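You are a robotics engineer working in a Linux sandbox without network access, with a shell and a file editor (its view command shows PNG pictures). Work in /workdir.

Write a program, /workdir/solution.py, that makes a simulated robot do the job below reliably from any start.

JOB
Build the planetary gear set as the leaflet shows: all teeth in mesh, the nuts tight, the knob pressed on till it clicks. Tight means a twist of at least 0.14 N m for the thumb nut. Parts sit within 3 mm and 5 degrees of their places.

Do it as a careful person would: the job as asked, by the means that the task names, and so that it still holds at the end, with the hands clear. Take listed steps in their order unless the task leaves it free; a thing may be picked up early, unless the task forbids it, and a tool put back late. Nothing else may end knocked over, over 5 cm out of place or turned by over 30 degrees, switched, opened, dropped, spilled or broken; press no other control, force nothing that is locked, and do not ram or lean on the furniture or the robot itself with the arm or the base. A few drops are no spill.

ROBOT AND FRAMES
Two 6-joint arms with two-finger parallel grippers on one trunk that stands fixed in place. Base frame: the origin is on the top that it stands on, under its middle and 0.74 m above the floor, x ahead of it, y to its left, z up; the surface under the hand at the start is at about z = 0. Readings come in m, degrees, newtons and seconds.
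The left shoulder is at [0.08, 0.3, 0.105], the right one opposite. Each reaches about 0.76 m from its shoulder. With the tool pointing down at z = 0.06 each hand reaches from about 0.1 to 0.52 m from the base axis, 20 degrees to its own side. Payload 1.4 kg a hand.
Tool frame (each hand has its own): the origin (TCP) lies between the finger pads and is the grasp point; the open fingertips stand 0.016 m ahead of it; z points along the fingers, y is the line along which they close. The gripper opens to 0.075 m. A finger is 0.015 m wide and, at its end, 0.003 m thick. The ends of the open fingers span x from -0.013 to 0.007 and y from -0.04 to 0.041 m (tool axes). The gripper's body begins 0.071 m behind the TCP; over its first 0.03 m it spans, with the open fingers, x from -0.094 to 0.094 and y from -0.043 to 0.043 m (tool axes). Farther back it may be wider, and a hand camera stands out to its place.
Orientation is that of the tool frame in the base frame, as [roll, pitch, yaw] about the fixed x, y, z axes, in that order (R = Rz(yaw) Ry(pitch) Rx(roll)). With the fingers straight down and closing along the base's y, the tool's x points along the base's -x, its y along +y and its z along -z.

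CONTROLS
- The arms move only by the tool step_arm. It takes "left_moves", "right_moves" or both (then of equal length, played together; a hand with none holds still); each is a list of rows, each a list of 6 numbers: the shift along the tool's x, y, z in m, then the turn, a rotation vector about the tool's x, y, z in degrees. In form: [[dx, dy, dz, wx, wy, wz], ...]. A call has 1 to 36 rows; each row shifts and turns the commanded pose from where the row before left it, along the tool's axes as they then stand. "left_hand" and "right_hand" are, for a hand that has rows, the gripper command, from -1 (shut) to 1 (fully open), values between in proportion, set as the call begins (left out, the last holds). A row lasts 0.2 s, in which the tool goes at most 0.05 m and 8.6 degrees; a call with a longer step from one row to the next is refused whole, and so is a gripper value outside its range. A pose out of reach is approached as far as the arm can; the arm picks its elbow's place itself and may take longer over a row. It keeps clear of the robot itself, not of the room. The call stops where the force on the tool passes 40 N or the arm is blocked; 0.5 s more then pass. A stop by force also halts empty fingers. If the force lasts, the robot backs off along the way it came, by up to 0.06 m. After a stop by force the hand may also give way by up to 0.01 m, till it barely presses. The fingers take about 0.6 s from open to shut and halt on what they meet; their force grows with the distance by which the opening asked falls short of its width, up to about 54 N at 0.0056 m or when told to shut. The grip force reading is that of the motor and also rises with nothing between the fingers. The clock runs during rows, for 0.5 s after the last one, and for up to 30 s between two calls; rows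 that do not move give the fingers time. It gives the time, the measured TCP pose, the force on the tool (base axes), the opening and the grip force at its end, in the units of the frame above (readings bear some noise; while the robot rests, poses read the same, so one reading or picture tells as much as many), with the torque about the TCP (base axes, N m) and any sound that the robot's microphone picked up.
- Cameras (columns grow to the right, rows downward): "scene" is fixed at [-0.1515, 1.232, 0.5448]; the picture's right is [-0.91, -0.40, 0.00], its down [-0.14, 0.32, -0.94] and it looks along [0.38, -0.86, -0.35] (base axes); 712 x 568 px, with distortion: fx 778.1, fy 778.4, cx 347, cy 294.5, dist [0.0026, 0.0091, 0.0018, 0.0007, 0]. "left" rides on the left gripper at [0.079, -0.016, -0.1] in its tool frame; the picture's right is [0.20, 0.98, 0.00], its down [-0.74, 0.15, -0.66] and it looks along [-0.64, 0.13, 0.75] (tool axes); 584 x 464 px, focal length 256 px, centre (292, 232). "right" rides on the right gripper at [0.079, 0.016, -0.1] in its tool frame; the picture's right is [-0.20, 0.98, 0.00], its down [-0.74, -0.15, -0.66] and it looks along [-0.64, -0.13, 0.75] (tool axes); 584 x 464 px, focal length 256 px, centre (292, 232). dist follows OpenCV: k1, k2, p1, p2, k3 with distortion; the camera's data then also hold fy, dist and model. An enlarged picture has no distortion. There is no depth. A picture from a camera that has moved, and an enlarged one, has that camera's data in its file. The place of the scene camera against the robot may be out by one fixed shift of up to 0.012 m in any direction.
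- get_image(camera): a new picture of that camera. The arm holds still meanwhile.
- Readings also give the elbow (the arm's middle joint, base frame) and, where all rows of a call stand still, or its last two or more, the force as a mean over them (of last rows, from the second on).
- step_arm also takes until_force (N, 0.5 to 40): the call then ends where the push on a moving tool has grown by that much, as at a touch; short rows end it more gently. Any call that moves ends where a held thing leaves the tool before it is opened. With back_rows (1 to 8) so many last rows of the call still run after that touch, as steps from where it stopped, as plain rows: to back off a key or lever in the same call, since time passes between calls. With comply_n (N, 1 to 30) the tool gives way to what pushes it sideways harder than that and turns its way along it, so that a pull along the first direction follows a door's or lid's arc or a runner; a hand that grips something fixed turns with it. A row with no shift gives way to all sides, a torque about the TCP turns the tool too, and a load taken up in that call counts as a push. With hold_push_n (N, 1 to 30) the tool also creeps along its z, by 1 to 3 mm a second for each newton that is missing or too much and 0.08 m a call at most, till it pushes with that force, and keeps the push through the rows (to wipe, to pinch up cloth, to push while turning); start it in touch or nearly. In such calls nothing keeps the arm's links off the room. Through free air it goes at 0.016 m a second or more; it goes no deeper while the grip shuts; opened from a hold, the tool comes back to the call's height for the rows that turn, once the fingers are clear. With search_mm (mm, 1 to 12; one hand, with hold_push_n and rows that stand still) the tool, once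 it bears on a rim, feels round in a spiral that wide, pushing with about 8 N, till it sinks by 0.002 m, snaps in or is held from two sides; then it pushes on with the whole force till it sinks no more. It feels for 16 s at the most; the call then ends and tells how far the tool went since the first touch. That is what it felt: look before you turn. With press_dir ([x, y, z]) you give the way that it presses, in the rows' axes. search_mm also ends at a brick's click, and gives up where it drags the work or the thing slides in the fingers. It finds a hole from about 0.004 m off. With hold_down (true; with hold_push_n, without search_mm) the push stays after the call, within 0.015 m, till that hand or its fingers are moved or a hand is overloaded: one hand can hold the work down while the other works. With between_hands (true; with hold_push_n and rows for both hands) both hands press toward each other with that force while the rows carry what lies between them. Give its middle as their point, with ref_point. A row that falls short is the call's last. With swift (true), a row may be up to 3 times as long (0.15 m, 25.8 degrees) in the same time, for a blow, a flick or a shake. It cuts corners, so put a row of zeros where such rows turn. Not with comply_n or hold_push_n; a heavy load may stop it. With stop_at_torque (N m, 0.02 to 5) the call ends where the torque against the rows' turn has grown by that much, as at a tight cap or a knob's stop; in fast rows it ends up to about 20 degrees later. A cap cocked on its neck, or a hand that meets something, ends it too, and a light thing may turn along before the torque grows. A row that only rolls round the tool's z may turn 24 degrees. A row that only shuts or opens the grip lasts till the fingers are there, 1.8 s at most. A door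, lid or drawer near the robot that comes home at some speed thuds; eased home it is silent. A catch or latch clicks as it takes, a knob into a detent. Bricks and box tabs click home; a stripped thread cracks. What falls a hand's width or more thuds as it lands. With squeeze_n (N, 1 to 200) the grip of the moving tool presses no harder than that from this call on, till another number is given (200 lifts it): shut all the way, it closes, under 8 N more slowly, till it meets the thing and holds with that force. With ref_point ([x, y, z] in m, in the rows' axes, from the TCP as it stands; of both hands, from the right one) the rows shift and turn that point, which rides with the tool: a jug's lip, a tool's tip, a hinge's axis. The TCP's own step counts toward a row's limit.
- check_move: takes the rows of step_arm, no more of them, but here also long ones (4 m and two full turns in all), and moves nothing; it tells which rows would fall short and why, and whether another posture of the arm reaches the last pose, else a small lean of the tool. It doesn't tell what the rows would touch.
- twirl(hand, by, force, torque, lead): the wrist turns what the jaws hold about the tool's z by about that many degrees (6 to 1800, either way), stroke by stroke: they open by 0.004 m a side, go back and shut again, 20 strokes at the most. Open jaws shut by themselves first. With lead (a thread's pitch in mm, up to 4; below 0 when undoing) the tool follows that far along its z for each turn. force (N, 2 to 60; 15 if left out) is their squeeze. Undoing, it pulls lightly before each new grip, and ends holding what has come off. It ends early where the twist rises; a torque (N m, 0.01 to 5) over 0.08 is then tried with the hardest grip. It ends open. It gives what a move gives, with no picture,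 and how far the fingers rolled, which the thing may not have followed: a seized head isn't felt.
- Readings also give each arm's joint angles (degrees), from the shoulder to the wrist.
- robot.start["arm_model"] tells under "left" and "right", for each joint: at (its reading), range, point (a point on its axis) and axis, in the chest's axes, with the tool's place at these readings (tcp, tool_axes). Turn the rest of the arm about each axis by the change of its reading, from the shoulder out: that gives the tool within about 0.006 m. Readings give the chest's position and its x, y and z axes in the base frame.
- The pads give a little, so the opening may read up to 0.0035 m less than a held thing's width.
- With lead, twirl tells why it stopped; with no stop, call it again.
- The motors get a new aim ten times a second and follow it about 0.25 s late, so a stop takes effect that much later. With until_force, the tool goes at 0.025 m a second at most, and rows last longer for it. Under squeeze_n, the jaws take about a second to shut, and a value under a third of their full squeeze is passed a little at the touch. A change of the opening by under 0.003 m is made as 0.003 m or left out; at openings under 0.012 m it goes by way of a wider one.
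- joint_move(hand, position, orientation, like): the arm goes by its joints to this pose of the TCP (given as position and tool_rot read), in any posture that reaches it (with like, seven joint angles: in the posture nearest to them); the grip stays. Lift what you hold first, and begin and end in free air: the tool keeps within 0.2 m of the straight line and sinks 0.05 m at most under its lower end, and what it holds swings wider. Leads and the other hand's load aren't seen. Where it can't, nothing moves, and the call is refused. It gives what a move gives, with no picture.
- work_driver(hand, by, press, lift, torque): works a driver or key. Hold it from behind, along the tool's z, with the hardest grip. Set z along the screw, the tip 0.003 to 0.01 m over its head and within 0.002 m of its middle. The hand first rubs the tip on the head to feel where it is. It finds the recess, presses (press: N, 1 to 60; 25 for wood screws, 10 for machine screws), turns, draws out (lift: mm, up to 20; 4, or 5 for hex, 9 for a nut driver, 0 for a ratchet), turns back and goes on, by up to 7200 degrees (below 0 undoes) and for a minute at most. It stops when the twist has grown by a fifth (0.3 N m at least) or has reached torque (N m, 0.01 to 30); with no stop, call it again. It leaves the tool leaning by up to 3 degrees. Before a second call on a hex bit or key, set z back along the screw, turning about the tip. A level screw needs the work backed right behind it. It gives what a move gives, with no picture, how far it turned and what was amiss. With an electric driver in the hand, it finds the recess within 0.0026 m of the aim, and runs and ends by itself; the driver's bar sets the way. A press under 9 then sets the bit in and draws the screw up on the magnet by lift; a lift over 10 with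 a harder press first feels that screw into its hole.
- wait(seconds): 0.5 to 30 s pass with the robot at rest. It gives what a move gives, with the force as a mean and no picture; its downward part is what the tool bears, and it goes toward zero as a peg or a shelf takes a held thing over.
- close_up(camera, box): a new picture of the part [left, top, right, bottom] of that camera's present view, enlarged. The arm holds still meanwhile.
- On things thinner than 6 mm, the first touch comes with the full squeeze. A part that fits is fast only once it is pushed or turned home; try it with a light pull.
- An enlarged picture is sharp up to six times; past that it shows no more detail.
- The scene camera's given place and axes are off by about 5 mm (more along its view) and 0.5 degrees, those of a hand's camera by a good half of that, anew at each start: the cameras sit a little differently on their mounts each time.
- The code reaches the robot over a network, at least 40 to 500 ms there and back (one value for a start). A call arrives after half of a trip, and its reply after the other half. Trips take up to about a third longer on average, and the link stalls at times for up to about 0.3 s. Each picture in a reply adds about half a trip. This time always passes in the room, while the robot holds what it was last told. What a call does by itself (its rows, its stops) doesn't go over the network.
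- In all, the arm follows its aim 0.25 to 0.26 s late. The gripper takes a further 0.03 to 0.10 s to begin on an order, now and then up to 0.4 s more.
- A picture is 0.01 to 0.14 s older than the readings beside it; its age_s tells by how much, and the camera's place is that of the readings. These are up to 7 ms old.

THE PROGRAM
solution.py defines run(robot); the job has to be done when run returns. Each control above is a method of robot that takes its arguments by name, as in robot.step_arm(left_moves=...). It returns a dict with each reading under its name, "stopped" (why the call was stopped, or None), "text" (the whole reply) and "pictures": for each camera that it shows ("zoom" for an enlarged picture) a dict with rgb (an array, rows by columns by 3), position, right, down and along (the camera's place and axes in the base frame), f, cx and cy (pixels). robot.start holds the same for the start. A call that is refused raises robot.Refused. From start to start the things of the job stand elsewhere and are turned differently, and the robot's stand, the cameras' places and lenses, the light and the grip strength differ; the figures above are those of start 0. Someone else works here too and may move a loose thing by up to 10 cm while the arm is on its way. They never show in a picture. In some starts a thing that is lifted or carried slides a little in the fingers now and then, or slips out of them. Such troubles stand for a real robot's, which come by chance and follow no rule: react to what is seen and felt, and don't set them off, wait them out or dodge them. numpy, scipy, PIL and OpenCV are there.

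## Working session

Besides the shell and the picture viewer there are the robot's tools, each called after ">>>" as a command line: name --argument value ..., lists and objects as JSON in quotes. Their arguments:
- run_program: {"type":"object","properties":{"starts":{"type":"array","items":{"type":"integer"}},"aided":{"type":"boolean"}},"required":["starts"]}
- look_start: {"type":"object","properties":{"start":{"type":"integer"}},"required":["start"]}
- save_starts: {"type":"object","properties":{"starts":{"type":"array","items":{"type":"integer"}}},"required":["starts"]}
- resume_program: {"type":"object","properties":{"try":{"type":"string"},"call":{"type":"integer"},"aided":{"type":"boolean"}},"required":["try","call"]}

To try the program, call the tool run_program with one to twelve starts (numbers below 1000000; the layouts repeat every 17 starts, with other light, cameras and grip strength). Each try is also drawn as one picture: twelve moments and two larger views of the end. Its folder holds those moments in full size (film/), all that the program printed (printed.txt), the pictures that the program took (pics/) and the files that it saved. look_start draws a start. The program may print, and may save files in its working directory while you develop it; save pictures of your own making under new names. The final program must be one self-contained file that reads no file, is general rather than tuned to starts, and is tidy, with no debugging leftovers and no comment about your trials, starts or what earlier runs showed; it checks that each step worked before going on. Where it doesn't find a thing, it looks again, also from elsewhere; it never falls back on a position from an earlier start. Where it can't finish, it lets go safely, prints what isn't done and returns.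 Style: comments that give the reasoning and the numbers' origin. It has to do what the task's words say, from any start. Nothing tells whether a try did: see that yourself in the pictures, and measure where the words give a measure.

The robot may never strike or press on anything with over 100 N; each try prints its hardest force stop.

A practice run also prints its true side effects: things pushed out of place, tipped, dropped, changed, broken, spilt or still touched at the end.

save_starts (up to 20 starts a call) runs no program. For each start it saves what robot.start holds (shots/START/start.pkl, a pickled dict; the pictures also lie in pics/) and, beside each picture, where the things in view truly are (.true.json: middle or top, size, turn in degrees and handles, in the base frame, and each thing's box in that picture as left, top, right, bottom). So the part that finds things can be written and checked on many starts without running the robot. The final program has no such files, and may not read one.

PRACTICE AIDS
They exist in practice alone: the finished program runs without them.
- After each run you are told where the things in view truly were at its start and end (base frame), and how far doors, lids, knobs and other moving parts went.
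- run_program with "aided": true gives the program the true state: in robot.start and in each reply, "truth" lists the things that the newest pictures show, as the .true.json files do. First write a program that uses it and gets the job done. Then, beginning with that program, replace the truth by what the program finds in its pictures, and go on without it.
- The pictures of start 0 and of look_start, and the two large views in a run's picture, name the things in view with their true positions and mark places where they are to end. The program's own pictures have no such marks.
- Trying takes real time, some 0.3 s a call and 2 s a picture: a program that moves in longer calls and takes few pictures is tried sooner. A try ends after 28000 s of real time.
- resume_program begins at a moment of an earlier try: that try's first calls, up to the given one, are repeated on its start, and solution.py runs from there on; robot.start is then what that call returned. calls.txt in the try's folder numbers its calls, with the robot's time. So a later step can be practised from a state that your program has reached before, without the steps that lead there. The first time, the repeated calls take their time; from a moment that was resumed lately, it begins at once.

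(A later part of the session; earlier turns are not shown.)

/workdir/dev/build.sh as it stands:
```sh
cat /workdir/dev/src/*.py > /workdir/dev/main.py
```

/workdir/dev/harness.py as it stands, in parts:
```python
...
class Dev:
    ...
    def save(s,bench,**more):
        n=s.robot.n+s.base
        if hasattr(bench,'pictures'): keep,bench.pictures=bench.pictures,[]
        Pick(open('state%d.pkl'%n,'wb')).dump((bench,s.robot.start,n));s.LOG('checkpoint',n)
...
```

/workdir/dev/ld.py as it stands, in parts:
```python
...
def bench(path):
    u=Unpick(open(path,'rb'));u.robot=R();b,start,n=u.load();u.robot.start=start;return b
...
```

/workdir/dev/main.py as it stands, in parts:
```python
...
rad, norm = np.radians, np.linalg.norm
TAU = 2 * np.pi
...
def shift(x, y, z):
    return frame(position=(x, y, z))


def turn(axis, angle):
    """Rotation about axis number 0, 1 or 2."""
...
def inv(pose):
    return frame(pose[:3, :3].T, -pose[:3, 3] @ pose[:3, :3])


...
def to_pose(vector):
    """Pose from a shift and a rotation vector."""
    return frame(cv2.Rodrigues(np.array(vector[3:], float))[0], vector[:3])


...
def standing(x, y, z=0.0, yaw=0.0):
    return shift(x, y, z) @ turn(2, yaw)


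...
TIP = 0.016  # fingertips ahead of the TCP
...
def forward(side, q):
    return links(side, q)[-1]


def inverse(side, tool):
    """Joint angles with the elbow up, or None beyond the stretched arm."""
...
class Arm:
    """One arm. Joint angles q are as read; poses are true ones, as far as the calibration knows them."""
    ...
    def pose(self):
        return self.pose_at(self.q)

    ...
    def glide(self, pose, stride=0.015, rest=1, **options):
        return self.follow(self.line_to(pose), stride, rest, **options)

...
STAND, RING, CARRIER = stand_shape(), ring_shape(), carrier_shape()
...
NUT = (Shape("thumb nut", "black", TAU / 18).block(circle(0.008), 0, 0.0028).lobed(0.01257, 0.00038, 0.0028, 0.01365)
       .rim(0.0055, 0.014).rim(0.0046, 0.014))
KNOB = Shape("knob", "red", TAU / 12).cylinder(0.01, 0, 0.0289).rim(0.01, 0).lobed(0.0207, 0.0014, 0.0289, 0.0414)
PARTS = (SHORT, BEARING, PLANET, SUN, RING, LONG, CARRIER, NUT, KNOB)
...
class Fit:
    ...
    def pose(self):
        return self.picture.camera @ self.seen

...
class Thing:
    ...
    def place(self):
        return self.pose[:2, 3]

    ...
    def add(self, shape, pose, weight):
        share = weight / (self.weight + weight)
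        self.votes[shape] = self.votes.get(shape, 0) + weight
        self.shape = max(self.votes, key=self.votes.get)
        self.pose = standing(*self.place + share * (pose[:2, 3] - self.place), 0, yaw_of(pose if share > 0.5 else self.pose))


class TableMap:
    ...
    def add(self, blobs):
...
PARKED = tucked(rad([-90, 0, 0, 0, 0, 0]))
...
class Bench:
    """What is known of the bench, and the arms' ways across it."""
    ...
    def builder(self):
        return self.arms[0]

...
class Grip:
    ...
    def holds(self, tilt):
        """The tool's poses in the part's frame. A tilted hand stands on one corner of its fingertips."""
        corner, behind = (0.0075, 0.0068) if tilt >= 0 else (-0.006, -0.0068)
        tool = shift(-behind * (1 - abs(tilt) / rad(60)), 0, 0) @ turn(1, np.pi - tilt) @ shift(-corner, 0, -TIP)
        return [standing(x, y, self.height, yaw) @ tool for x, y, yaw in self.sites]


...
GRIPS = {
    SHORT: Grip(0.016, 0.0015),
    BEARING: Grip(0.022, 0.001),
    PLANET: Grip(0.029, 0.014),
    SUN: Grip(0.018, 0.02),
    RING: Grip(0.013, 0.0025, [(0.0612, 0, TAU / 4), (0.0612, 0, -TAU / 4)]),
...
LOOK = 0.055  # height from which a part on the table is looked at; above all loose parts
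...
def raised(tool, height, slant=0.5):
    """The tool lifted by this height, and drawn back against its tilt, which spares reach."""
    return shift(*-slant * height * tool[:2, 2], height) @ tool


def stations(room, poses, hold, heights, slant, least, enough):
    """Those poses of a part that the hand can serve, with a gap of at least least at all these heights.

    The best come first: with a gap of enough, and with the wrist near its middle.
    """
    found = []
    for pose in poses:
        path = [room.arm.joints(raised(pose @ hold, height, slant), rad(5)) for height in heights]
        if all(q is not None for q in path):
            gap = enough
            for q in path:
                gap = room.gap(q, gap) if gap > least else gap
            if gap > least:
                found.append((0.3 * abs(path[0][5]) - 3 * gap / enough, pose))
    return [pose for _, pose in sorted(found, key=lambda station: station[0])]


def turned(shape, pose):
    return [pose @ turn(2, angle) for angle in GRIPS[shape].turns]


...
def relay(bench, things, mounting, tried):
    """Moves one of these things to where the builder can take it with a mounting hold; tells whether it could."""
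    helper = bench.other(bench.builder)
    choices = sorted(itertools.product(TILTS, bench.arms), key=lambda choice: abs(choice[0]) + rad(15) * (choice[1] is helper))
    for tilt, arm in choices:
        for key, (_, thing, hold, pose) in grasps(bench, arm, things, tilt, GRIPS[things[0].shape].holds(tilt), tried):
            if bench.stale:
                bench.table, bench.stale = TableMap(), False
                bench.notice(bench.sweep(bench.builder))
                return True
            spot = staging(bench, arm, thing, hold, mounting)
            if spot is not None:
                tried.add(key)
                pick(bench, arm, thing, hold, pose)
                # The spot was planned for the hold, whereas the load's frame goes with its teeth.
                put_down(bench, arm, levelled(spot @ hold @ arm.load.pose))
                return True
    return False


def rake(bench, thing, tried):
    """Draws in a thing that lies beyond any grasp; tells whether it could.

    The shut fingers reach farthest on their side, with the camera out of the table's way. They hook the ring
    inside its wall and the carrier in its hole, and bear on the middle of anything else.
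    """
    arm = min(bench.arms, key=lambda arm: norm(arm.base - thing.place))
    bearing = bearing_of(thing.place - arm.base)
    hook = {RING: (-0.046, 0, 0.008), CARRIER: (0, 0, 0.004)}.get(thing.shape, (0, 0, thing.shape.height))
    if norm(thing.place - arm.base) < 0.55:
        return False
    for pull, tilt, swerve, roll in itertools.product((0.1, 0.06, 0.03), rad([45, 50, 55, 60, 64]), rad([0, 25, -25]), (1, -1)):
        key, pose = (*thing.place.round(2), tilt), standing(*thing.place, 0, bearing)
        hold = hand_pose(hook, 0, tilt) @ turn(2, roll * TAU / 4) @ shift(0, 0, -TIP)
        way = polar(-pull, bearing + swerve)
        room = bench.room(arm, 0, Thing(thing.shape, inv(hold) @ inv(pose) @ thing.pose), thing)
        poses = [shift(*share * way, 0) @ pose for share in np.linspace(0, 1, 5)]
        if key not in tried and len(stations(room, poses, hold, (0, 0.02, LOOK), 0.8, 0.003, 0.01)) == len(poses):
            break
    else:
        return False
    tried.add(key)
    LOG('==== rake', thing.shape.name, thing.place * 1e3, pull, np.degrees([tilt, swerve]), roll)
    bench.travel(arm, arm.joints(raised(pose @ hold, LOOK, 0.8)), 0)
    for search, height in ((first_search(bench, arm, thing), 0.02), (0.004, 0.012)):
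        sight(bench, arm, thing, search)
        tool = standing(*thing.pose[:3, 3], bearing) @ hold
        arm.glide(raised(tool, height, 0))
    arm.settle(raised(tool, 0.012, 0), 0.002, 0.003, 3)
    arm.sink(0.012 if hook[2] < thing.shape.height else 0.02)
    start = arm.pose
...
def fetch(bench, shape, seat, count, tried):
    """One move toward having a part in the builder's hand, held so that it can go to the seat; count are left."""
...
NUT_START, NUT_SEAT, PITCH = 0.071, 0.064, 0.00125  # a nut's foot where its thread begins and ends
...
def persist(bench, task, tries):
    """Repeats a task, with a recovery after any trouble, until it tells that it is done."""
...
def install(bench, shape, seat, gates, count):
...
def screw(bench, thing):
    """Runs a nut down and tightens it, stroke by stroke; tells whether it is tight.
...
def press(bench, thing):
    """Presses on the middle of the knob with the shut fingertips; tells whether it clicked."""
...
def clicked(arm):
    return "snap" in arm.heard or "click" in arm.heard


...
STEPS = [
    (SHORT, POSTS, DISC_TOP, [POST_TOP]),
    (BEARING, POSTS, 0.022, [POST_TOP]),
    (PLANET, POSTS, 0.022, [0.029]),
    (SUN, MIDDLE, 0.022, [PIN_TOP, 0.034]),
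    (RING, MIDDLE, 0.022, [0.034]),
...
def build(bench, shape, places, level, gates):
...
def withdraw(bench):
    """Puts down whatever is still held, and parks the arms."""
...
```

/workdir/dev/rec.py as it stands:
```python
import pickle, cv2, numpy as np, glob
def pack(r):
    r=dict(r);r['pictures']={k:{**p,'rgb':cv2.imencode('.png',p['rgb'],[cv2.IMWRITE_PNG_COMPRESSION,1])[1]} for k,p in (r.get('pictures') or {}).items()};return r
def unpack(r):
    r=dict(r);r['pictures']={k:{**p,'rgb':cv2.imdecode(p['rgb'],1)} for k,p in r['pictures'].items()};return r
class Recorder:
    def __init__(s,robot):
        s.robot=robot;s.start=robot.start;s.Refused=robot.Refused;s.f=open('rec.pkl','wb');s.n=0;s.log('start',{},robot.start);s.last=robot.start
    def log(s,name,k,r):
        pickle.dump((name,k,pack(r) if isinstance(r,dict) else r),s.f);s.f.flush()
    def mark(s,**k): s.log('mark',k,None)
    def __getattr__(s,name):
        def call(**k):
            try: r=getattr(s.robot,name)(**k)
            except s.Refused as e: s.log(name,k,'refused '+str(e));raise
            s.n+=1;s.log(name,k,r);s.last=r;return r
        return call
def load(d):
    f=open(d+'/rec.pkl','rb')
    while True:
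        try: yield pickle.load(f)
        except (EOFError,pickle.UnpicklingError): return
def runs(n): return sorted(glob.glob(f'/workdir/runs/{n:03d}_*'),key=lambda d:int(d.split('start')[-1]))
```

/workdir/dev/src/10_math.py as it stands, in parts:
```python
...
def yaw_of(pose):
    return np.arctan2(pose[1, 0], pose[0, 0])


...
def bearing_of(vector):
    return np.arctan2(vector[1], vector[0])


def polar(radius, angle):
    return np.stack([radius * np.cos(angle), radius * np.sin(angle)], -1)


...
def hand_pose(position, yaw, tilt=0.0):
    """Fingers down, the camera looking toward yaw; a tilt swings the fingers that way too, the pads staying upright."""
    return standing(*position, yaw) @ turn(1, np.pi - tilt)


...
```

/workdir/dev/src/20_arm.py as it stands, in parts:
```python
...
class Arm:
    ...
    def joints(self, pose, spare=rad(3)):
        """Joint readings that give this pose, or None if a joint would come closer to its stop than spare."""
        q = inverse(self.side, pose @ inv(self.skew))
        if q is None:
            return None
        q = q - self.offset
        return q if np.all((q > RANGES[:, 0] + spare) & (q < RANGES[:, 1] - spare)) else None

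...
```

```bash
cd /workdir/dev; cat > fake.py <<'EOF'
"""Kinematic dry run of the planner on the saved layouts (no vision, no contact)."""
import sys,pickle,time,types,traceback
import numpy as np
import main
from main import *
from rec import load,unpack
LAY=pickle.load(open('layouts.pkl','rb'))
START=unpack(next(load('/workdir/runs/019_start7'))[2])
class Robot:
    start=START;Refused=type('Refused',(Exception,),{})
def dry(s,verbose=False,jitter=0):
    L=LAY[s];b=Bench(Robot());stats=dict(calls=0,rows=0);events=[];rng=np.random.default_rng(jitter)
    def LOG(*w,**k):
        if str(w[0]).startswith('====') or w[0]=='TROUBLE': events.append(' '.join(np.array2string(x.round()) if isinstance(x,np.ndarray) else '%.2f'%x if isinstance(x,float) else str(x) for x in w))
    main.LOG=LOG
    def step(self,rows,opening=None,expected=None,**o):
        stats['calls']+=1;stats['rows']+=len(rows);p=forward(self.side,self.q)
        for r in rows:
            p=p@to_pose(np.r_[r[:3],rad(r[3:])]);q=inverse(self.side,p);assert q is not None
        self.q=q;self.force=np.zeros(3);self.torque=np.zeros(3)
        if opening is not None:
            self.width=opening
            if opening==0:
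                near=[t for t in b.loose+[Thing(t.shape,b.stand@t.pose) for t in b.built if t.shape is NUT] if norm(t.place-self.pose[:2,3])<t.shape.radius+.005 and abs(self.pose[2,3]-t.pose[2,3]-GRIPS[t.shape].height)<.024]
                if near and not state['rake']: self.width=GRIPS[near[0].shape].width-.002
        if expected=='torque':
            state['nut']+=1
            return state['nut']%4==0
        if expected=='force': self.heard='snap'
        return False
    state=dict(nut=0,rake=False)
    Arm.step=step
    def sink(self,d): self.glide(shift(0,0,-min(d,.012 if d in(.03,) else d))@self.pose)
    Arm.sink=sink
    main.sight=lambda *a:None;main.inspect=lambda *a:None;main.twist=lambda *a:True
    def see(bench,arm,shape,pose,margin=0):
        if shape is NUT and state['nut']%4==3: pose=standing(*pose[:2,3],NUT_SEAT)
        return types.SimpleNamespace(quality=1,pose=pose)
    main.see_on_stand=see
    Bench.view_stand=lambda self,arm:self.stand
    main.overview=lambda arm:None;main.wood_tint=lambda p:None
    def notice(self,pics):
        self.table.layers=L['table'].copy()
        for t in originals:
            if not any(norm(t-u.place)<.01 for u in self.loose):
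                m=norm(self.table.points[...,:2]-t,axis=2)<.08
                self.table.layers[m,1]=self.table.layers[m,0]
        for t in self.loose: t.votes={t.shape:1}
    Bench.notice=notice
    def survey(self):
        self.stand,self.leaflet=L['stand'],L['leaflet'];self.table.layers=L['table'].copy()
        for n,p in L['things']:
            if jitter: p=shift(*rng.uniform(-.005,.005,2),0)@p@turn(2,rng.uniform(0,TAU))
            t=Thing([x for x in PARTS if x.name==n][0],p);t.votes={t.shape:1};self.loose.append(t);originals.append(t.place.copy())
        self.arms.sort(key=lambda arm: norm(arm.base - self.stand[:2, 3]))
        for a in self.arms:
            a.q=PARKED.copy()
            if jitter: a.offset=rng.normal(0,rad(1.5),6)
    originals=[];survey(b);t0=time.time();res='OK'
    import io,contextlib
    with contextlib.redirect_stdout(io.StringIO()):
      try:
        for st in STEPS: build(b,*st)
        withdraw(b)
      except Trouble as e: res='FAILED at %s: %s'%(st[0].name,e)
      except Exception: res=traceback.format_exc()
    print('==',s,b.builder.name,'r %.2f'%norm(b.builder.base-b.stand[:2,3]),res,stats,'%.0fs'%(time.time()-t0),flush=True)
    for i,e in enumerate(events):
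        plain=e.startswith('==== pick') and not (i+1<len(events) and events[i+1].startswith('==== put'))
        if verbose or not plain: print('    ',e)
if __name__=='__main__':
    for s in (eval(sys.argv[1])): dry(s,'-v' in sys.argv,int(sys.argv[2]) if len(sys.argv)>2 and sys.argv[2].isdigit() else 0)
EOF
sh build.sh; export OMP_NUM_THREADS=1; (timeout 550 python fake.py "range(0,17,2)" > f0.txt 2>&1 &) ; timeout 550 python fake.py "range(1,17,2)" > f1.txt 2>&1; sleep 5; cat f0.txt f1.txt | cut -c1-170
```

```text
== 0 left r 0.34 OK {'calls': 313, 'rows': 2133} 33s
     ==== pick ring gear right [ 366. -306.] r 0.31 tilt 30.00
     ==== put down ring gear [240. 280.  -0.]
     ==== screw 232.50 0.00
     ==== screw 247.50 0.00
     ==== screw 232.50 0.00
== 2 right r 0.39 FAILED at thumb nut: it did not work out in 16 tries {'calls': 637, 'rows': 4919} 134s
     ==== screw 217.50 10.00
     ==== screw 232.50 0.00
== 4 right r 0.29 OK {'calls': 340, 'rows': 2350} 39s
     ==== pick planet gear left [142. 226.] r 0.11 tilt 0.00
     ==== put down planet gear [100.   0.   0.]
     ==== pick ring gear right [ 703. -347.] r 0.64 tilt 40.00
     ==== put down ring gear [ 300. -480.    0.]
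     ==== screw 247.50 0.00
     ==== screw 247.50 0.00
     ==== screw 247.50 0.00
== 6 right r 0.32 OK {'calls': 283, 'rows': 1906} 33s
     ==== screw 232.50 0.00
     ==== screw 247.50 0.00
     ==== screw 247.50 0.00
== 8 right r 0.35 OK {'calls': 311, 'rows': 2068} 32s
== 1 right r 0.40 OK {'calls': 345, 'rows': 2424} 41s
     ==== pick long spacer right [ 685. -431.] r 0.64 tilt 45.00
     ==== put down long spacer [ 340. -420.   -0.]
     ==== rake ring gear [ 823. -399.] 0.10 [55. 25.] 1
     ==== rake ring gear [ 728. -429.] 0.10 [45. 25.] 1
     ==== screw 202.50 10.00
     ==== screw 232.50 0.00
     ==== screw 232.50 10.00
== 3 right r 0.31 OK {'calls': 283, 'rows': 1951} 29s
     ==== screw 247.50 0.00
     ==== screw 247.50 0.00
     ==== screw 247.50 0.00
== 5 right r 0.36 OK {'calls': 375, 'rows': 2507} 36s
     ==== rake ring gear [ 770. -479.] 0.10 [45.  0.] 1
     ==== pick ring gear right [ 673. -455.] r 0.63 tilt 40.00
     ==== put down ring gear [ 300. -480.   -0.]
     ==== pick carrier right [ 643. -630.] r 0.67 tilt 45.00
     ==== put down carrier [ 300. -480.    0.]
     ==== screw 232.50 0.00
     ==== screw 247.50 0.00
     ==== pick thumb nut right [ 713. -354.] r 0.66 tilt 45.00
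     ==== put down thumb nut [ 340. -400.    0.]
     ==== screw 232.50 0.00
== 7 left r 0.33 OK {'calls': 312, 'rows': 2102} 31s
     ==== pick ring gear right [ 408. -209.] r 0.36 tilt 0.00
     ==== put down ring gear [160. -20.  -0.]
     ==== screw 232.50 0.00
     ==== screw 232.50 0.00
     ==== screw 247.50 0.00
== 9 right r 0.17 OK {'calls': 347, 'rows': 2471} 38s
     ==== rake ring gear [ 749. -456.] 0.10 [45. 25.] 1
     ==== pick ring gear right [ 651. -477.] r 0.62 tilt 40.00
     ==== put down ring gear [ 360. -280.    0.]
     ==== pick carrier right [ 568. -553.] r 0.57 tilt 40.00
     ==== put down carrier [ 360. -320.    0.]
     ==== screw 262.50 0.00
     ==== screw 247.50 0.00
     ==== screw 247.50 0.00
== 11 left r 0.28 FAILED at thumb nut: it did not work out in 16 tries {'calls': 459, 'rows': 2744} 49s
     ==== screw 247.50 0.00
     ==== screw 247.50 0.00
     ==== pick knob left [162. 517.] r 0.24 tilt 0.00
     ==== put down knob [240. 540.   0.]
     ==== pick knob left [240. 540.] r 0.30 tilt 0.00
     ==== put down knob [300. 480.   0.]
     ==== pick knob left [300. 480.] r 0.30 tilt 0.00
     ==== put down knob [240. 540.   0.]
     ==== pick knob left [240. 540.] r 0.30 tilt 10.00
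     ==== put down knob [300. 480.   0.]
     ==== pick knob left [299. 479.] r 0.30 tilt 10.00
     ==== put down knob [240. 540.   0.]
     ==== pick knob left [239. 539.] r 0.30 tilt 15.00
     ==== put down knob [300. 480.   0.]
     ==== pick knob left [300. 482.] r 0.30 tilt 15.00
     ==== put down knob [240. 540.   0.]
     ==== pick knob left [242. 540.] r 0.30 tilt 20.00
     ==== put down knob [300. 480.  -0.]
== 13 right r 0.39 OK {'calls': 429, 'rows': 2909} 48s
     ==== pick knob right [334. -27.] r 0.39 tilt 0.00
     ==== put down knob [ 300. -120.    0.]
     ==== pick bearing right [432.  36.] r 0.50 tilt 40.00
     ==== put down bearing [240. -60.   0.]
     ==== rake ring gear [ 807. -389.] 0.06 [50.  0.] -1
     ==== rake ring gear [ 747. -382.] 0.10 [ 45. -25.] 1
     ==== pick carrier right [ 663. -581.] r 0.67 tilt 40.00
     ==== put down carrier [ 300. -480.    0.]
     ==== screw 232.50 10.00
     ==== screw 232.50 0.00
     ==== pick thumb nut right [ 664. -445.] r 0.62 tilt 40.00
     ==== put down thumb nut [ 300. -480.    0.]
     ==== screw 232.50 0.00
== 15 right r 0.29 OK {'calls': 283, 'rows': 1883} 31s
     ==== screw 247.50 0.00
     ==== screw 247.50 0.00
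     ==== screw 247.50 0.00
```

```bash
cd /workdir/dev; sleep 120; sed -n '/== 8/,$p' f0.txt | cut -c1-170; python - <<'EOF'
import pickle,numpy as np
L=pickle.load(open('layouts.pkl','rb'))
for s in (2,11):
    print(s,L[s]['stand'][:2,3],L[s]['leaflet'][:2,3],np.degrees(np.arctan2(L[s]['leaflet'][1,0],L[s]['leaflet'][0,0])),[(n,p[:2,3].round(3)) for n,p in L[s]['things'] if n in('thumb nut','knob')])
EOF
```

```text
== 8 right r 0.35 OK {'calls': 311, 'rows': 2068} 32s
     ==== pick ring gear right [ 712. -446.] r 0.67 tilt 45.00
     ==== put down ring gear [ 320. -140.    0.]
     ==== screw 247.50 0.00
     ==== screw 232.50 0.00
     ==== screw 232.50 0.00
== 10 right r 0.29 OK {'calls': 339, 'rows': 2317} 38s
     ==== pick ring gear right [ 663. -426.] r 0.62 tilt 25.00
     ==== put down ring gear [ 300. -120.    0.]
     ==== pick long spacer right [ 616. -542.] r 0.61 tilt 40.00
     ==== put down long spacer [ 320. -480.    0.]
     ==== screw 247.50 0.00
     ==== screw 247.50 0.00
     ==== screw 247.50 0.00
== 12 right r 0.37 OK {'calls': 345, 'rows': 2481} 38s
     ==== rake ring gear [ 744. -402.] 0.10 [45.  0.] 1
     ==== rake carrier [ 680. -574.] 0.10 [45.  0.] 1
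     ==== pick carrier right [ 589. -534.] r 0.58 tilt 40.00
     ==== put down carrier [ 340. -440.    0.]
     ==== screw 232.50 0.00
     ==== screw 247.50 0.00
     ==== screw 232.50 0.00
== 14 left r 0.32 OK {'calls': 341, 'rows': 2349} 38s
     ==== pick ring gear right [ 519. -239.] r 0.46 tilt 0.00
     ==== put down ring gear [120. -40.   0.]
     ==== screw 232.50 0.00
     ==== screw 247.50 0.00
     ==== pick thumb nut right [ 276. -303.] r 0.22 tilt 0.00
     ==== put down thumb nut [140.   0.   0.]
     ==== screw 247.50 0.00
== 16 left r 0.34 OK {'calls': 313, 'rows': 2135} 37s
     ==== pick ring gear right [ 520. -254.] r 0.46 tilt 40.00
     ==== put down ring gear [240. 300.  -0.]
     ==== screw 232.50 0.00
     ==== screw 247.50 0.00
     ==== screw 232.50 0.00
2 [ 0.446 -0.383] [ 0.65265093 -0.30978195] 51.0 [('thumb nut', array([ 0.475, -0.6  ])), ('thumb nut', array([ 0.575, -0.335])), ('thumb nut', array([ 0.749, -0.629])), ('knob', array([ 0.132, -0.351]))]
11 [0.31  0.164] [0.50413698 0.19013777] -4.0 [('thumb nut', array([0.152, 0.289])), ('thumb nut', array([0.299, 0.026])), ('thumb nut', array([0.376, 0.014])), ('knob', array([0.162, 0.517]))]
```

```bash
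cd /workdir/dev; cat > t.py <<'EOF'
from fake import *
def mk(s):
    L=LAY[s];b=Bench(Robot());b.stand,b.leaflet=L['stand'],L['leaflet'];b.table.layers=L['table'].copy()
    for n,p in L['things']:
        t=Thing([x for x in PARTS if x.name==n][0],p);t.votes={t.shape:1}
        if t.shape in(NUT,KNOB): b.loose.append(t)
    b.arms.sort(key=lambda arm: norm(arm.base - b.stand[:2, 3]));return b
if __name__=='__main__':
  b=mk(11);t=[t for t in b.loose if t.shape is NUT][0]
  for arm in b.arms:
    room=b.room(arm,.038,without=t)
    for tilt in (0,10,20,30,40,45,-15,-25,-35):
        hold=GRIPS[NUT].holds(rad(tilt))[0];out=[]
        for pose in turned(NUT,standing(*t.place)):
            qs=[arm.joints(raised(pose@hold,h),rad(5)) for h in(0,.02,LOOK)]
            if all(q is not None for q in qs): out.append((round(np.degrees(yaw_of(pose))),[round(room.gap(q)*1e3) for q in qs]))
        print(arm.name,tilt,sorted(out,key=lambda o:-min(o[1]))[:4])
  b=mk(2);t=[t for t in b.loose if t.shape is NUT][2];arm=b.builder;be=bearing_of(t.place-arm.base)
  room=b.room(arm,0,without=t)
  for tilt in (50,55,60,64,68,72):
    for roll in (75,90,105,113,-75,-90,-105,-113):
        hold=hand_pose((0,0,.014),0,rad(tilt))@turn(2,rad(roll))@shift(0,0,-TIP)
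        for r in np.arange(.80,.6,-.002):
            q=arm.joints(standing(*arm.base+polar(r,be),0,be)@hold,rad(0))
            if q is not None: print(tilt,roll,'r %.3f'%r,'gap %.0f'%(room.gap(q)*1e3),np.degrees(q).round());break
EOF
python t.py
```

```text
left 0 [(60, [-6, -6, -2]), (90, [-4, -4, -6]), (105, [-5, -6, -5]), (-105, [-5, -4, -6])]
left 10 [(90, [-1, -1, -1]), (-105, [-1, -1, -1]), (75, [-6, -6, -2]), (-90, [-6, -5, -2])]
left 20 [(-75, [-7, -6, -6]), (60, [-8, -6, -4]), (45, [-15, -14, -11]), (-60, [-15, -13, -11])]
left 30 [(-30, [-28, -29, -27]), (15, [-29, -30, -27]), (-15, [-33, -38, -39]), (0, [-30, -36, -40])]
left 40 []
left 45 []
left -15 [(75, [-6, -5, -2]), (-90, [-5, -6, -3]), (60, [-9, -6, 0]), (-75, [-9, -5, 1])]
left -25 [(75, [-5, -3, 2]), (-90, [-5, -3, 1]), (60, [-8, -7, -4]), (-75, [-8, -7, -3])]
left -35 [(-30, [-4, 0, 7]), (75, [-6, -5, -3]), (90, [-6, -6, -6]), (-90, [-6, -5, -3])]
right 0 []
right 10 []
right 20 []
right 30 []
right 40 [(90, [-1, 0, -1]), (105, [-6, -3, 1]), (120, [-12, -5, 1]), (75, [-14, -16, -20])]
right 45 [(90, [-1, 0, 4]), (105, [-5, 1, 4]), (120, [-5, 1, 7]), (75, [-11, -13, -17])]
right -15 []
right -25 []
right -35 []
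50 75 r 0.714 gap 25 [-30.  75.  26.  29.  87.  72.]
50 90 r 0.722 gap 21 [-30.  75.  27.  28.  87.  87.]
50 105 r 0.732 gap 6 [-30.  78.  24.  28.  87. 102.]
50 113 r 0.736 gap -1 [-30.  78.  25.  27.  87. 110.]
50 -75 r 0.714 gap 25 [-21.  75.  26.  29.  93. -72.]
50 -90 r 0.722 gap 21 [-21.  75.  27.  28.  93. -87.]
50 -105 r 0.732 gap 6 [ -21.   78.   24.   28.   93. -102.]
50 -113 r 0.736 gap -1 [ -22.   78.   25.   27.   93. -110.]
55 75 r 0.730 gap 18 [-30.  76.  28.  21.  87.  73.]
55 90 r 0.738 gap 15 [-30.  77.  27.  21.  86.  88.]
55 105 r 0.746 gap -1 [-30.  79.  26.  20.  87. 103.]
55 113 r 0.750 gap -10 [-29.  79.  26.  20.  87. 111.]
55 -75 r 0.730 gap 18 [-21.  76.  28.  21.  93. -73.]
55 -90 r 0.738 gap 15 [-21.  77.  27.  21.  94. -88.]
55 -105 r 0.746 gap -1 [ -21.   79.   26.   20.   93. -103.]
55 -113 r 0.750 gap -10 [ -22.   79.   26.   20.   93. -111.]
60 75 r 0.746 gap 11 [-30.  79.  26.  15.  86.  73.]
60 90 r 0.752 gap 10 [-30.  80.  26.  14.  86.  88.]
60 105 r 0.758 gap -9 [-30.  80.  27.  12.  86. 103.]
60 113 r 0.762 gap -19 [-29.  82.  26.  13.  87. 111.]
60 -75 r 0.746 gap 11 [-21.  79.  26.  15.  94. -73.]
60 -90 r 0.752 gap 10 [-21.  80.  26.  14.  94. -88.]
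60 -105 r 0.758 gap -9 [ -21.   80.   27.   12.   94. -103.]
60 -113 r 0.762 gap -19 [ -22.   82.   26.   13.   93. -111.]
64 75 r 0.756 gap 5 [-30.  80.  26.   9.  86.  73.]
64 90 r 0.762 gap 5 [-30.  82.  25.   9.  86.  88.]
64 105 r 0.766 gap -16 [-30.  82.  28.   6.  86. 103.]
64 113 r 0.770 gap -26 [-29.  84.  25.   7.  87. 111.]
64 -75 r 0.756 gap 5 [-21.  80.  26.   9.  94. -73.]
64 -90 r 0.762 gap 5 [-21.  82.  25.   9.  94. -88.]
64 -105 r 0.766 gap -16 [ -21.   82.   28.    6.   94. -103.]
64 -113 r 0.770 gap -26 [ -22.   84.   25.    7.   93. -111.]
68 75 r 0.764 gap -1 [-30.  81.  28.   3.  86.  73.]
68 90 r 0.770 gap 0 [-30.  84.  24.   3.  86.  88.]
68 105 r 0.774 gap -22 [-30.  85.  25.   2.  86. 103.]
68 113 r 0.776 gap -33 [-29.  85.  26.   1.  86. 112.]
68 -75 r 0.764 gap -1 [-22.  81.  28.   3.  94. -73.]
68 -90 r 0.770 gap 0 [-21.  84.  24.   3.  94. -88.]
68 -105 r 0.774 gap -22 [ -22.   85.   25.    2.   94. -103.]
68 -113 r 0.776 gap -33 [ -22.   85.   26.    1.   94. -112.]
72 75 r 0.772 gap -6 [-30.  84.  26.  -2.  86.  74.]
72 90 r 0.776 gap -5 [-30.  86.  24.  -2.  86.  89.]
72 105 r 0.778 gap -28 [-30.  86.  27.  -5.  86. 104.]
72 113 r 0.780 gap -39 [-29.  87.  26.  -5.  86. 112.]
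72 -75 r 0.772 gap -6 [-22.  84.  26.  -2.  94. -74.]
72 -90 r 0.776 gap -5 [-21.  86.  24.  -2.  94. -89.]
72 -105 r 0.778 gap -28 [ -22.   86.   27.   -5.   94. -104.]
72 -113 r 0.780 gap -39 [ -22.   87.   26.   -5.   94. -112.]
```

```bash
cd /workdir/dev; python - <<'EOF'
import re
p='src/70_handle.py';s=open(p).read()
old=s[s.index('def rake('):s.index('    tried.add(key)\n    LOG(\'==== rake')]
new='''def rake(bench, thing, tried):
    """Drags a thing that lies too far from an arm's foot, or too near it, for any grasp; tells whether it could.

    The shut fingers reach farthest on their side, with the camera out of the table's way. They hook the ring
    inside its wall and the carrier in its hole, and bear on the top of anything else.
    """
    arm = min(bench.arms, key=lambda arm: norm(arm.base - thing.place))
    reach = norm(thing.place - arm.base)
    bearing = bearing_of(thing.place - arm.base) + np.pi * (reach < 0.2)
    hook = {RING: (-0.046, 0, 0.008), CARRIER: (0, 0, 0.004)}.get(thing.shape, (-0.004, 0, thing.shape.height))
    if 0.2 < reach < 0.55:
        return False
    for pull, tilt, swerve, roll in itertools.product((0.1, 0.06, 0.03), rad([25, 45, 50, 55, 60, 64]), rad([0, 25, -25]), (1, -1)):
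        key, pose = (*thing.place.round(2), tilt), standing(*thing.place, 0, bearing)
        hold = hand_pose(hook, 0, tilt) @ turn(2, roll * TAU / 4) @ shift(0, 0, -TIP)
        way = polar(-pull, bearing + swerve)
        room = bench.room(arm, 0, Thing(thing.shape, inv(hold) @ inv(pose) @ thing.pose), thing)
        poses = [shift(*share * way, 0) @ pose for share in np.linspace(0, 1, 5)]
        if key not in tried and len(stations(room, poses, hold, (0, 0.02, LOOK), 0.8, 0.003, 0.01, rad(0.5))) == len(poses):
            break
    else:
        return False
'''
s=s.replace(old,new)
s=s.replace('def stations(room, poses, hold, heights, slant, least, enough):','def stations(room, poses, hold, heights, slant, least, enough, spare=rad(5)):').replace('raised(pose @ hold, height, slant), rad(5))','raised(pose @ hold, height, slant), spare)')
open(p,'w').write(s)
EOF
sh build.sh
cat > drive.py <<'EOF'
"""Development driver: checkpoints before every part, optional shortcuts."""
from harness import *
from main import *
JOBS=[(sh,pl,lv,g,len(P)-k) for sh,P,lv,g in STEPS for k,pl in enumerate(P)]
def go(robot,state=None,full=False,until=19,skip=()):
    D=Dev(robot);t0=time.time();cpu=time.process_time()
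    try:
        if state: b=D.load(state)
        else: b=Bench(D.robot);b.survey()
        try:
            for k,(sh,pl,lv,g,count) in list(enumerate(JOBS))[len(b.built):until]:
                D.save(b);D.LOG('######## job',k,sh.name,'t',D.robot.last['t'],'real',time.time()-t0)
                if sh is KNOB and not full:
                    tried=set();persist(b,lambda:fetch(b,sh,shift(0,0,lv),1,tried) or b.builder.load,8);break
                b.builder.heard='';install(b,sh,shift(*pl,lv),g,count);th=b.built[-1]
                if sh is NUT and full: persist(b,lambda:screw(b,th),4)
                if sh is KNOB: persist(b,lambda:clicked(b.builder) or press(b,th),4)
            print('done')
        except Trouble as e: print('FAILED at',k,sh.name,e)
        withdraw(b)
    except Exception: print(traceback.format_exc()[-700:]);D.LOG(traceback.format_exc())
    print('calls',D.robot.n,'real %.0f cpu %.0f'%(time.time()-t0,time.process_time()-cpu))
EOF
cat > /workdir/solution.py <<'EOF'
import os; os.environ['OMP_NUM_THREADS']=os.environ['OPENBLAS_NUM_THREADS']='1'
import sys; sys.path.insert(0,'/workdir/dev')
from drive import *
def run(robot): go(robot)
EOF
export OMP_NUM_THREADS=1; (timeout 550 python fake.py "[2]" > f0.txt 2>&1 &) ; timeout 550 python fake.py "[11]" > f1.txt 2>&1; sleep 20; cat f0.txt f1.txt | cut -c1-170
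```

```text
== 11 left r 0.28 FAILED at thumb nut: it did not work out in 16 tries {'calls': 449, 'rows': 2702} 50s
     ==== screw 247.50 0.00
     ==== screw 247.50 0.00
     ==== rake thumb nut [152. 289.] 0.10 [25.  0.] 1
     TROUBLE the left arm has no free way
     ==== pick knob left [162. 517.] r 0.24 tilt 0.00
     ==== put down knob [240. 540.   0.]
     ==== pick knob left [240. 540.] r 0.30 tilt 0.00
     ==== put down knob [300. 480.   0.]
     ==== pick knob left [300. 480.] r 0.30 tilt 0.00
     ==== put down knob [240. 540.   0.]
     ==== pick knob left [240. 540.] r 0.30 tilt 10.00
     ==== put down knob [300. 480.   0.]
     ==== pick knob left [299. 479.] r 0.30 tilt 10.00
     ==== put down knob [240. 540.   0.]
     ==== pick knob left [239. 539.] r 0.30 tilt 15.00
     ==== put down knob [300. 480.   0.]
     ==== pick knob left [300. 482.] r 0.30 tilt 15.00
     ==== put down knob [240. 540.   0.]
```

>>> run_program --starts '[3,4,0,15]' --aided true

```text
start 3: the program ran to its end; ended at 243 s after 168 calls; force stops 0; side effects: none; picture: runs/024_start3/film.png
truly, at the start (base frame, m): gear stand middle [0.336, -0.434, 0.038], turned 64.0 degrees; short spacer middle [0.216, -0.054, 0.004], turned -173.0 degrees; sealed bearing middle [0.272, -0.012, 0.004], turned 36.0 degrees; sun gear middle [0.491, -0.061, 0.019], turned -121.0 degrees; long spacer middle [0.283, -0.208, 0.013], turned 167.0 degrees; short spacer middle [0.37, -0.192, 0.004], turned 2.0 degrees; sealed bearing middle [0.334, -0.268, 0.004], turned 99.0 degrees; ring gear middle [0.426, -0.652, 0.009], turned 161.0 degrees; planet gear middle [0.144, -0.201, 0.011], turned -61.0 degrees; long spacer middle [0.13, -0.454, 0.013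], turned 42.0 degrees; short spacer middle [0.304, -0.113, 0.004], turned 111.0 degrees; sealed bearing middle [0.508, 0.017, 0.004], turned -110.0 degrees; planet gear middle [0.42, -0.187, 0.011], turned -84.0 degrees; long spacer middle [0.407, -0.247, 0.013], turned 148.0 degrees; carrier plate middle [0.152, -0.369, 0.004], turned 92.0 degrees; thumb nut middle [0.147, -0.511, 0.007], turned -43.0 degrees
truly, at the end (base frame, m): gear stand middle [0.336, -0.434, 0.038], turned 64.0 degrees; short spacer middle [0.304, -0.418, 0.018], turned 177.0 degrees; sealed bearing middle [0.272, -0.012, 0.004], turned 36.0 degrees; long spacer middle [0.283, -0.208, 0.013], turned 167.0 degrees; short spacer middle [0.37, -0.192, 0.004], turned 2.0 degrees; sealed bearing middle [0.334, -0.268, 0.004], turned 99.0 degrees; ring gear middle [0.426, -0.652, 0.009], turned 161.0 degrees; planet gear middle [0.144, -0.201, 0.011], turned -61.0 degrees; long spacer middle [0.13, -0.454, 0.013], turned 42.0 degrees; short spacer middle [0.304, -0.113, 0.004], turned 111.0 degrees; sealed bearing middle [0.508, 0.017, 0.004], turned -110.0 degrees; planet gear middle [0.42, -0.187, 0.011], turned -84.0 degrees; long spacer middle [0.407, -0.247, 0.013], turned 148.0 degrees; carrier plate middle [0.152, -0.369, 0.004], turned 92.0 degrees; thumb nut middle [0.147, -0.511, 0.007], turned -43.0 degrees; thumb nut middle [0.25, -0.626, 0.007], turned 79.0 degrees
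Traceback (most recent call last):
  File "/workdir/dev/drive.py", line 12, in go
    D.save(b);D.LOG('######## job',k,sh.name,'t',D.robot.last['t'],'real',time.time()-t0)
                                                 ~~~~~~~~~~~~^^^^^
KeyError: 't'

calls 168 real 202 cpu 33

start 4: the program ran to its end; ended at 238 s after 159 calls; force stops 0; side effects: none; picture: runs/024_start4/film.png
truly, at the start (base frame, m): gear stand middle [0.324, -0.179, 0.038], turned -45.0 degrees; sealed bearing middle [0.448, -0.065, 0.004], turned 166.0 degrees; planet gear middle [0.16, 0.064, 0.011], turned 100.0 degrees; sun gear middle [0.061, 0.057, 0.019], turned 10.0 degrees; long spacer middle [0.347, 0.017, 0.013], turned -146.0 degrees; short spacer middle [0.155, -0.131, 0.004], turned -97.0 degrees; sealed bearing middle [0.285, -0.047, 0.004], turned -125.0 degrees; ring gear middle [0.703, -0.347, 0.009], turned 22.0 degrees; planet gear middle [0.068, -0.087, 0.011], turned -30.0 degrees; long spacer middle [0.162, -0.028, 0.013], turned -157.0 degrees; short spacer middle [0.239, 0.177, 0.004], turned -124.0 degrees; sealed bearing middle [0.001, -0.118, 0.004], turned -59.0 degrees; planet gear middle [0.142, 0.226, 0.011], turned 171.0 degrees; carrier plate middle [0.47, -0.376, 0.004], turned -114.0 degrees; thumb nut middle [0.465, -0.245, 0.007], turned -127.0 degrees; thumb nut middle [0.421, -0.274, 0.007], turned 113.0 degrees
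truly, at the end (base frame, m): gear stand middle [0.324, -0.179, 0.038], turned -45.0 degrees; short spacer middle [0.349, -0.153, 0.018], turned 127.0 degrees; planet gear middle [0.16, 0.064, 0.011], turned 100.0 degrees; sun gear middle [0.061, 0.057, 0.019], turned 10.0 degrees; long spacer middle [0.347, 0.017, 0.013], turned -146.0 degrees; short spacer middle [0.155, -0.131, 0.004], turned -97.0 degrees; sealed bearing middle [0.285, -0.047, 0.004], turned -125.0 degrees; ring gear middle [0.703, -0.347, 0.009], turned 22.0 degrees; planet gear middle [0.068, -0.087, 0.011], turned -30.0 degrees; long spacer middle [0.162, -0.028, 0.013], turned -157.0 degrees; short spacer middle [0.239, 0.177, 0.004], turned -124.0 degrees; sealed bearing middle [0.001, -0.118, 0.004], turned -59.0 degrees; planet gear middle [0.142, 0.226, 0.011], turned 171.0 degrees; carrier plate middle [0.47, -0.376, 0.004], turned -114.0 degrees; thumb nut middle [0.465, -0.245, 0.007], turned -127.0 degrees; thumb nut middle [0.421, -0.274, 0.007], turned 113.0 degrees
Traceback (most recent call last):
  File "/workdir/dev/drive.py", line 12, in go
    D.save(b);D.LOG('######## job',k,sh.name,'t',D.robot.last['t'],'real',time.time()-t0)
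                                                 ~~~~~~~~~~~~^^^^^
KeyError: 't'

calls 159 real 196 cpu 33

start 0: the program ran to its end; ended at 224 s after 161 calls; force stops 0; side effects: none; picture: runs/024_start0/film.png
truly, at the start (base frame, m): gear stand middle [0.32, 0.087, 0.038], turned -87.0 degrees; short spacer middle [0.435, 0.359, 0.004], turned -168.0 degrees; sealed bearing middle [0.42, 0.491, 0.004], turned 102.0 degrees; planet gear middle [0.343, 0.309, 0.011], turned -128.0 degrees; sun gear middle [0.254, 0.222, 0.019], turned 26.0 degrees; short spacer middle [0.33, 0.201, 0.004], turned 150.0 degrees; sealed bearing middle [0.203, 0.444, 0.004], turned -86.0 degrees; ring gear middle [0.366, -0.306, 0.009], turned 55.0 degrees; planet gear middle [0.181, 0.219, 0.011], turned -20.0 degrees; short spacer middle [0.401, -0.061, 0.004], turned -57.0 degrees; sealed bearing middle [0.45, 0.271, 0.004], turned 144.0 degrees; planet gear middle [0.455, 0.097, 0.011], turned 20.0 degrees; long spacer middle [0.182, -0.164, 0.013], turned 70.0 degrees; thumb nut middle [0.449, -0.068, 0.007], turned -129.0 degrees; thumb nut middle [0.468, 0.176, 0.007], turned 72.0 degrees; hand knob middle [0.511, 0.431, 0.021], turned -164.0 degrees
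truly, at the end (base frame, m): gear stand middle [0.32, 0.087, 0.038], turned -87.0 degrees; short spacer middle [0.435, 0.359, 0.004], turned -168.0 degrees; sealed bearing middle [0.42, 0.491, 0.004], turned 102.0 degrees; planet gear middle [0.343, 0.309, 0.011], turned -128.0 degrees; sun gear middle [0.254, 0.222, 0.019], turned 26.0 degrees; short spacer middle [0.356, 0.089, 0.018], turned 63.0 degrees; sealed bearing middle [0.203, 0.444, 0.004], turned -86.0 degrees; ring gear middle [0.366, -0.306, 0.009], turned 55.0 degrees; planet gear middle [0.181, 0.219, 0.011], turned -20.0 degrees; short spacer middle [0.401, -0.061, 0.004], turned -57.0 degrees; sealed bearing middle [0.45, 0.271, 0.004], turned 144.0 degrees; planet gear middle [0.455, 0.097, 0.011], turned 20.0 degrees; thumb nut middle [0.449, -0.068, 0.007], turned -129.0 degrees; thumb nut middle [0.468, 0.176, 0.007], turned 72.0 degrees; hand knob middle [0.511, 0.431, 0.021], turned -164.0 degrees; leaflet middle [0.614, 0.133, 0.133], turned -89.0 degrees
Traceback (most recent call last):
  File "/workdir/dev/drive.py", line 12, in go
    D.save(b);D.LOG('######## job',k,sh.name,'t',D.robot.last['t'],'real',time.time()-t0)
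                                                 ~~~~~~~~~~~~^^^^^
KeyError: 't'

calls 161 real 181 cpu 31

start 15: the program ran to its end; ended at 196 s after 163 calls; force stops 0; side effects: none; picture: runs/024_start15/film.png
truly, at the start (base frame, m): gear stand middle [0.345, -0.247, 0.038], turned 126.0 degrees; short spacer middle [0.291, -0.378, 0.004], turned 98.0 degrees; sealed bearing middle [0.191, -0.295, 0.004], turned 116.0 degrees; planet gear middle [0.035, -0.097, 0.011], turned 147.0 degrees; sun gear middle [0.327, -0.01, 0.019], turned -172.0 degrees; long spacer middle [0.399, -0.355, 0.013], turned 116.0 degrees; sealed bearing middle [0.163, -0.065, 0.004], turned 124.0 degrees; ring gear middle [0.649, -0.422, 0.009], turned 35.0 degrees; planet gear middle [0.407, -0.076, 0.011], turned 115.0 degrees; long spacer middle [0.227, -0.389, 0.013], turned -120.0 degrees; sealed bearing middle [0.496, -0.22, 0.004], turned 106.0 degrees; planet gear middle [0.229, 0.004, 0.011], turned 100.0 degrees; long spacer middle [0.58, -0.293, 0.013], turned 38.0 degrees; carrier plate middle [0.492, -0.489, 0.004], turned 71.0 degrees; thumb nut middle [0.476, -0.131, 0.007], turned -168.0 degrees; thumb nut middle [0.342, -0.463, 0.007], turned 179.0 degrees
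truly, at the end (base frame, m): gear stand middle [0.345, -0.247, 0.038], turned 126.0 degrees; short spacer middle [0.316, -0.269, 0.018], turned 90.0 degrees; sealed bearing middle [0.191, -0.295, 0.004], turned 116.0 degrees; planet gear middle [0.035, -0.097, 0.011], turned 147.0 degrees; sun gear middle [0.327, -0.01, 0.019], turned -172.0 degrees; long spacer middle [0.399, -0.355, 0.013], turned 116.0 degrees; short spacer middle [0.354, 0.039, 0.004], turned 40.0 degrees; sealed bearing middle [0.163, -0.065, 0.004], turned 124.0 degrees; ring gear middle [0.649, -0.422, 0.009], turned 35.0 degrees; planet gear middle [0.407, -0.076, 0.011], turned 115.0 degrees; long spacer middle [0.227, -0.389, 0.013], turned -120.0 degrees; short spacer middle [0.33, 0.112, 0.004], turned -69.0 degrees; sealed bearing middle [0.496, -0.22, 0.004], turned 106.0 degrees; planet gear middle [0.229, 0.004, 0.011], turned 100.0 degrees; long spacer middle [0.58, -0.293, 0.013], turned 38.0 degrees; carrier plate middle [0.492, -0.489, 0.004], turned 71.0 degrees
Traceback (most recent call last):
  File "/workdir/dev/drive.py", line 12, in go
    D.save(b);D.LOG('######## job',k,sh.name,'t',D.robot.last['t'],'real',time.time()-t0)
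                                                 ~~~~~~~~~~~~^^^^^
KeyError: 't'

calls 163 real 174 cpu 31
```

```bash
cd /workdir/dev; sed -i "s/'t',D.robot.last\['t'\],/'t',b.builder.reply.get('t'),/" drive.py; cut -c1-200 /workdir/runs/024_start3/log.txt | tail -22
```

```text
150 at grasp [-0.4 -0.5 -1. ] [-1.4  0.4  2.4]
151 closed 15 [-0.5 -0.2 -1. ] [-0.1  0.7  1.7]
153 held short spacer [-0.6 -0.2  1. ] lean 1.33 slid 0.789 [-0.5 -0.2  1. ] 1.91 q0.78 n77 #19
155 stand [-0.4  1.1  0.   3.1  4.5  2.2] q0.89 n495 #20
156 held short spacer [-0.1 -0.   0.1] lean 0.447 slid 0.711 [0.  0.  0.1] 0.667 q0.71 n76 #21
158 gate 76 [ 0.1 -0.1 80. ] [0.1 0.6 0.3]
159   sink -1.56 owed -0.56 [ 0.7 -0.1  1. ]
160   sink 43.3 owed 0.833 [-0.1  0.2  1.4]
161   sink 30.6 owed 0.186 [0.  0.2 1.1]
162   sink 18.6 owed 0.172 [ 0.1 -0.1  0.6]
163   sink 7.62 owed 1.18 [0.2 0.3 1.2]
164   sink -1.02 owed 1.16 [-0.1  0.1  2.3]
164 seat 14 [ 0.6  0.1 -1. ] [-0.1  0.1  2.3] [-1. -2.  3.]
167 stand [-0.5  0.2  0.   3.7  4.  -2.1] q0.90 n488 #22
168 seen short spacer [ 0.1 -0.5 -0.5] z 13.6 q0.89 n84 #23
168 checkpoint 168
168 Traceback (most recent call last):
  File "/workdir/dev/drive.py", line 12, in go
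    D.save(b);D.LOG('######## job',k,sh.name,'t',D.robot.last['t'],'real',time.time()-t0)
                                                 ~~~~~~~~~~~~^^^^^
KeyError: 't'
```

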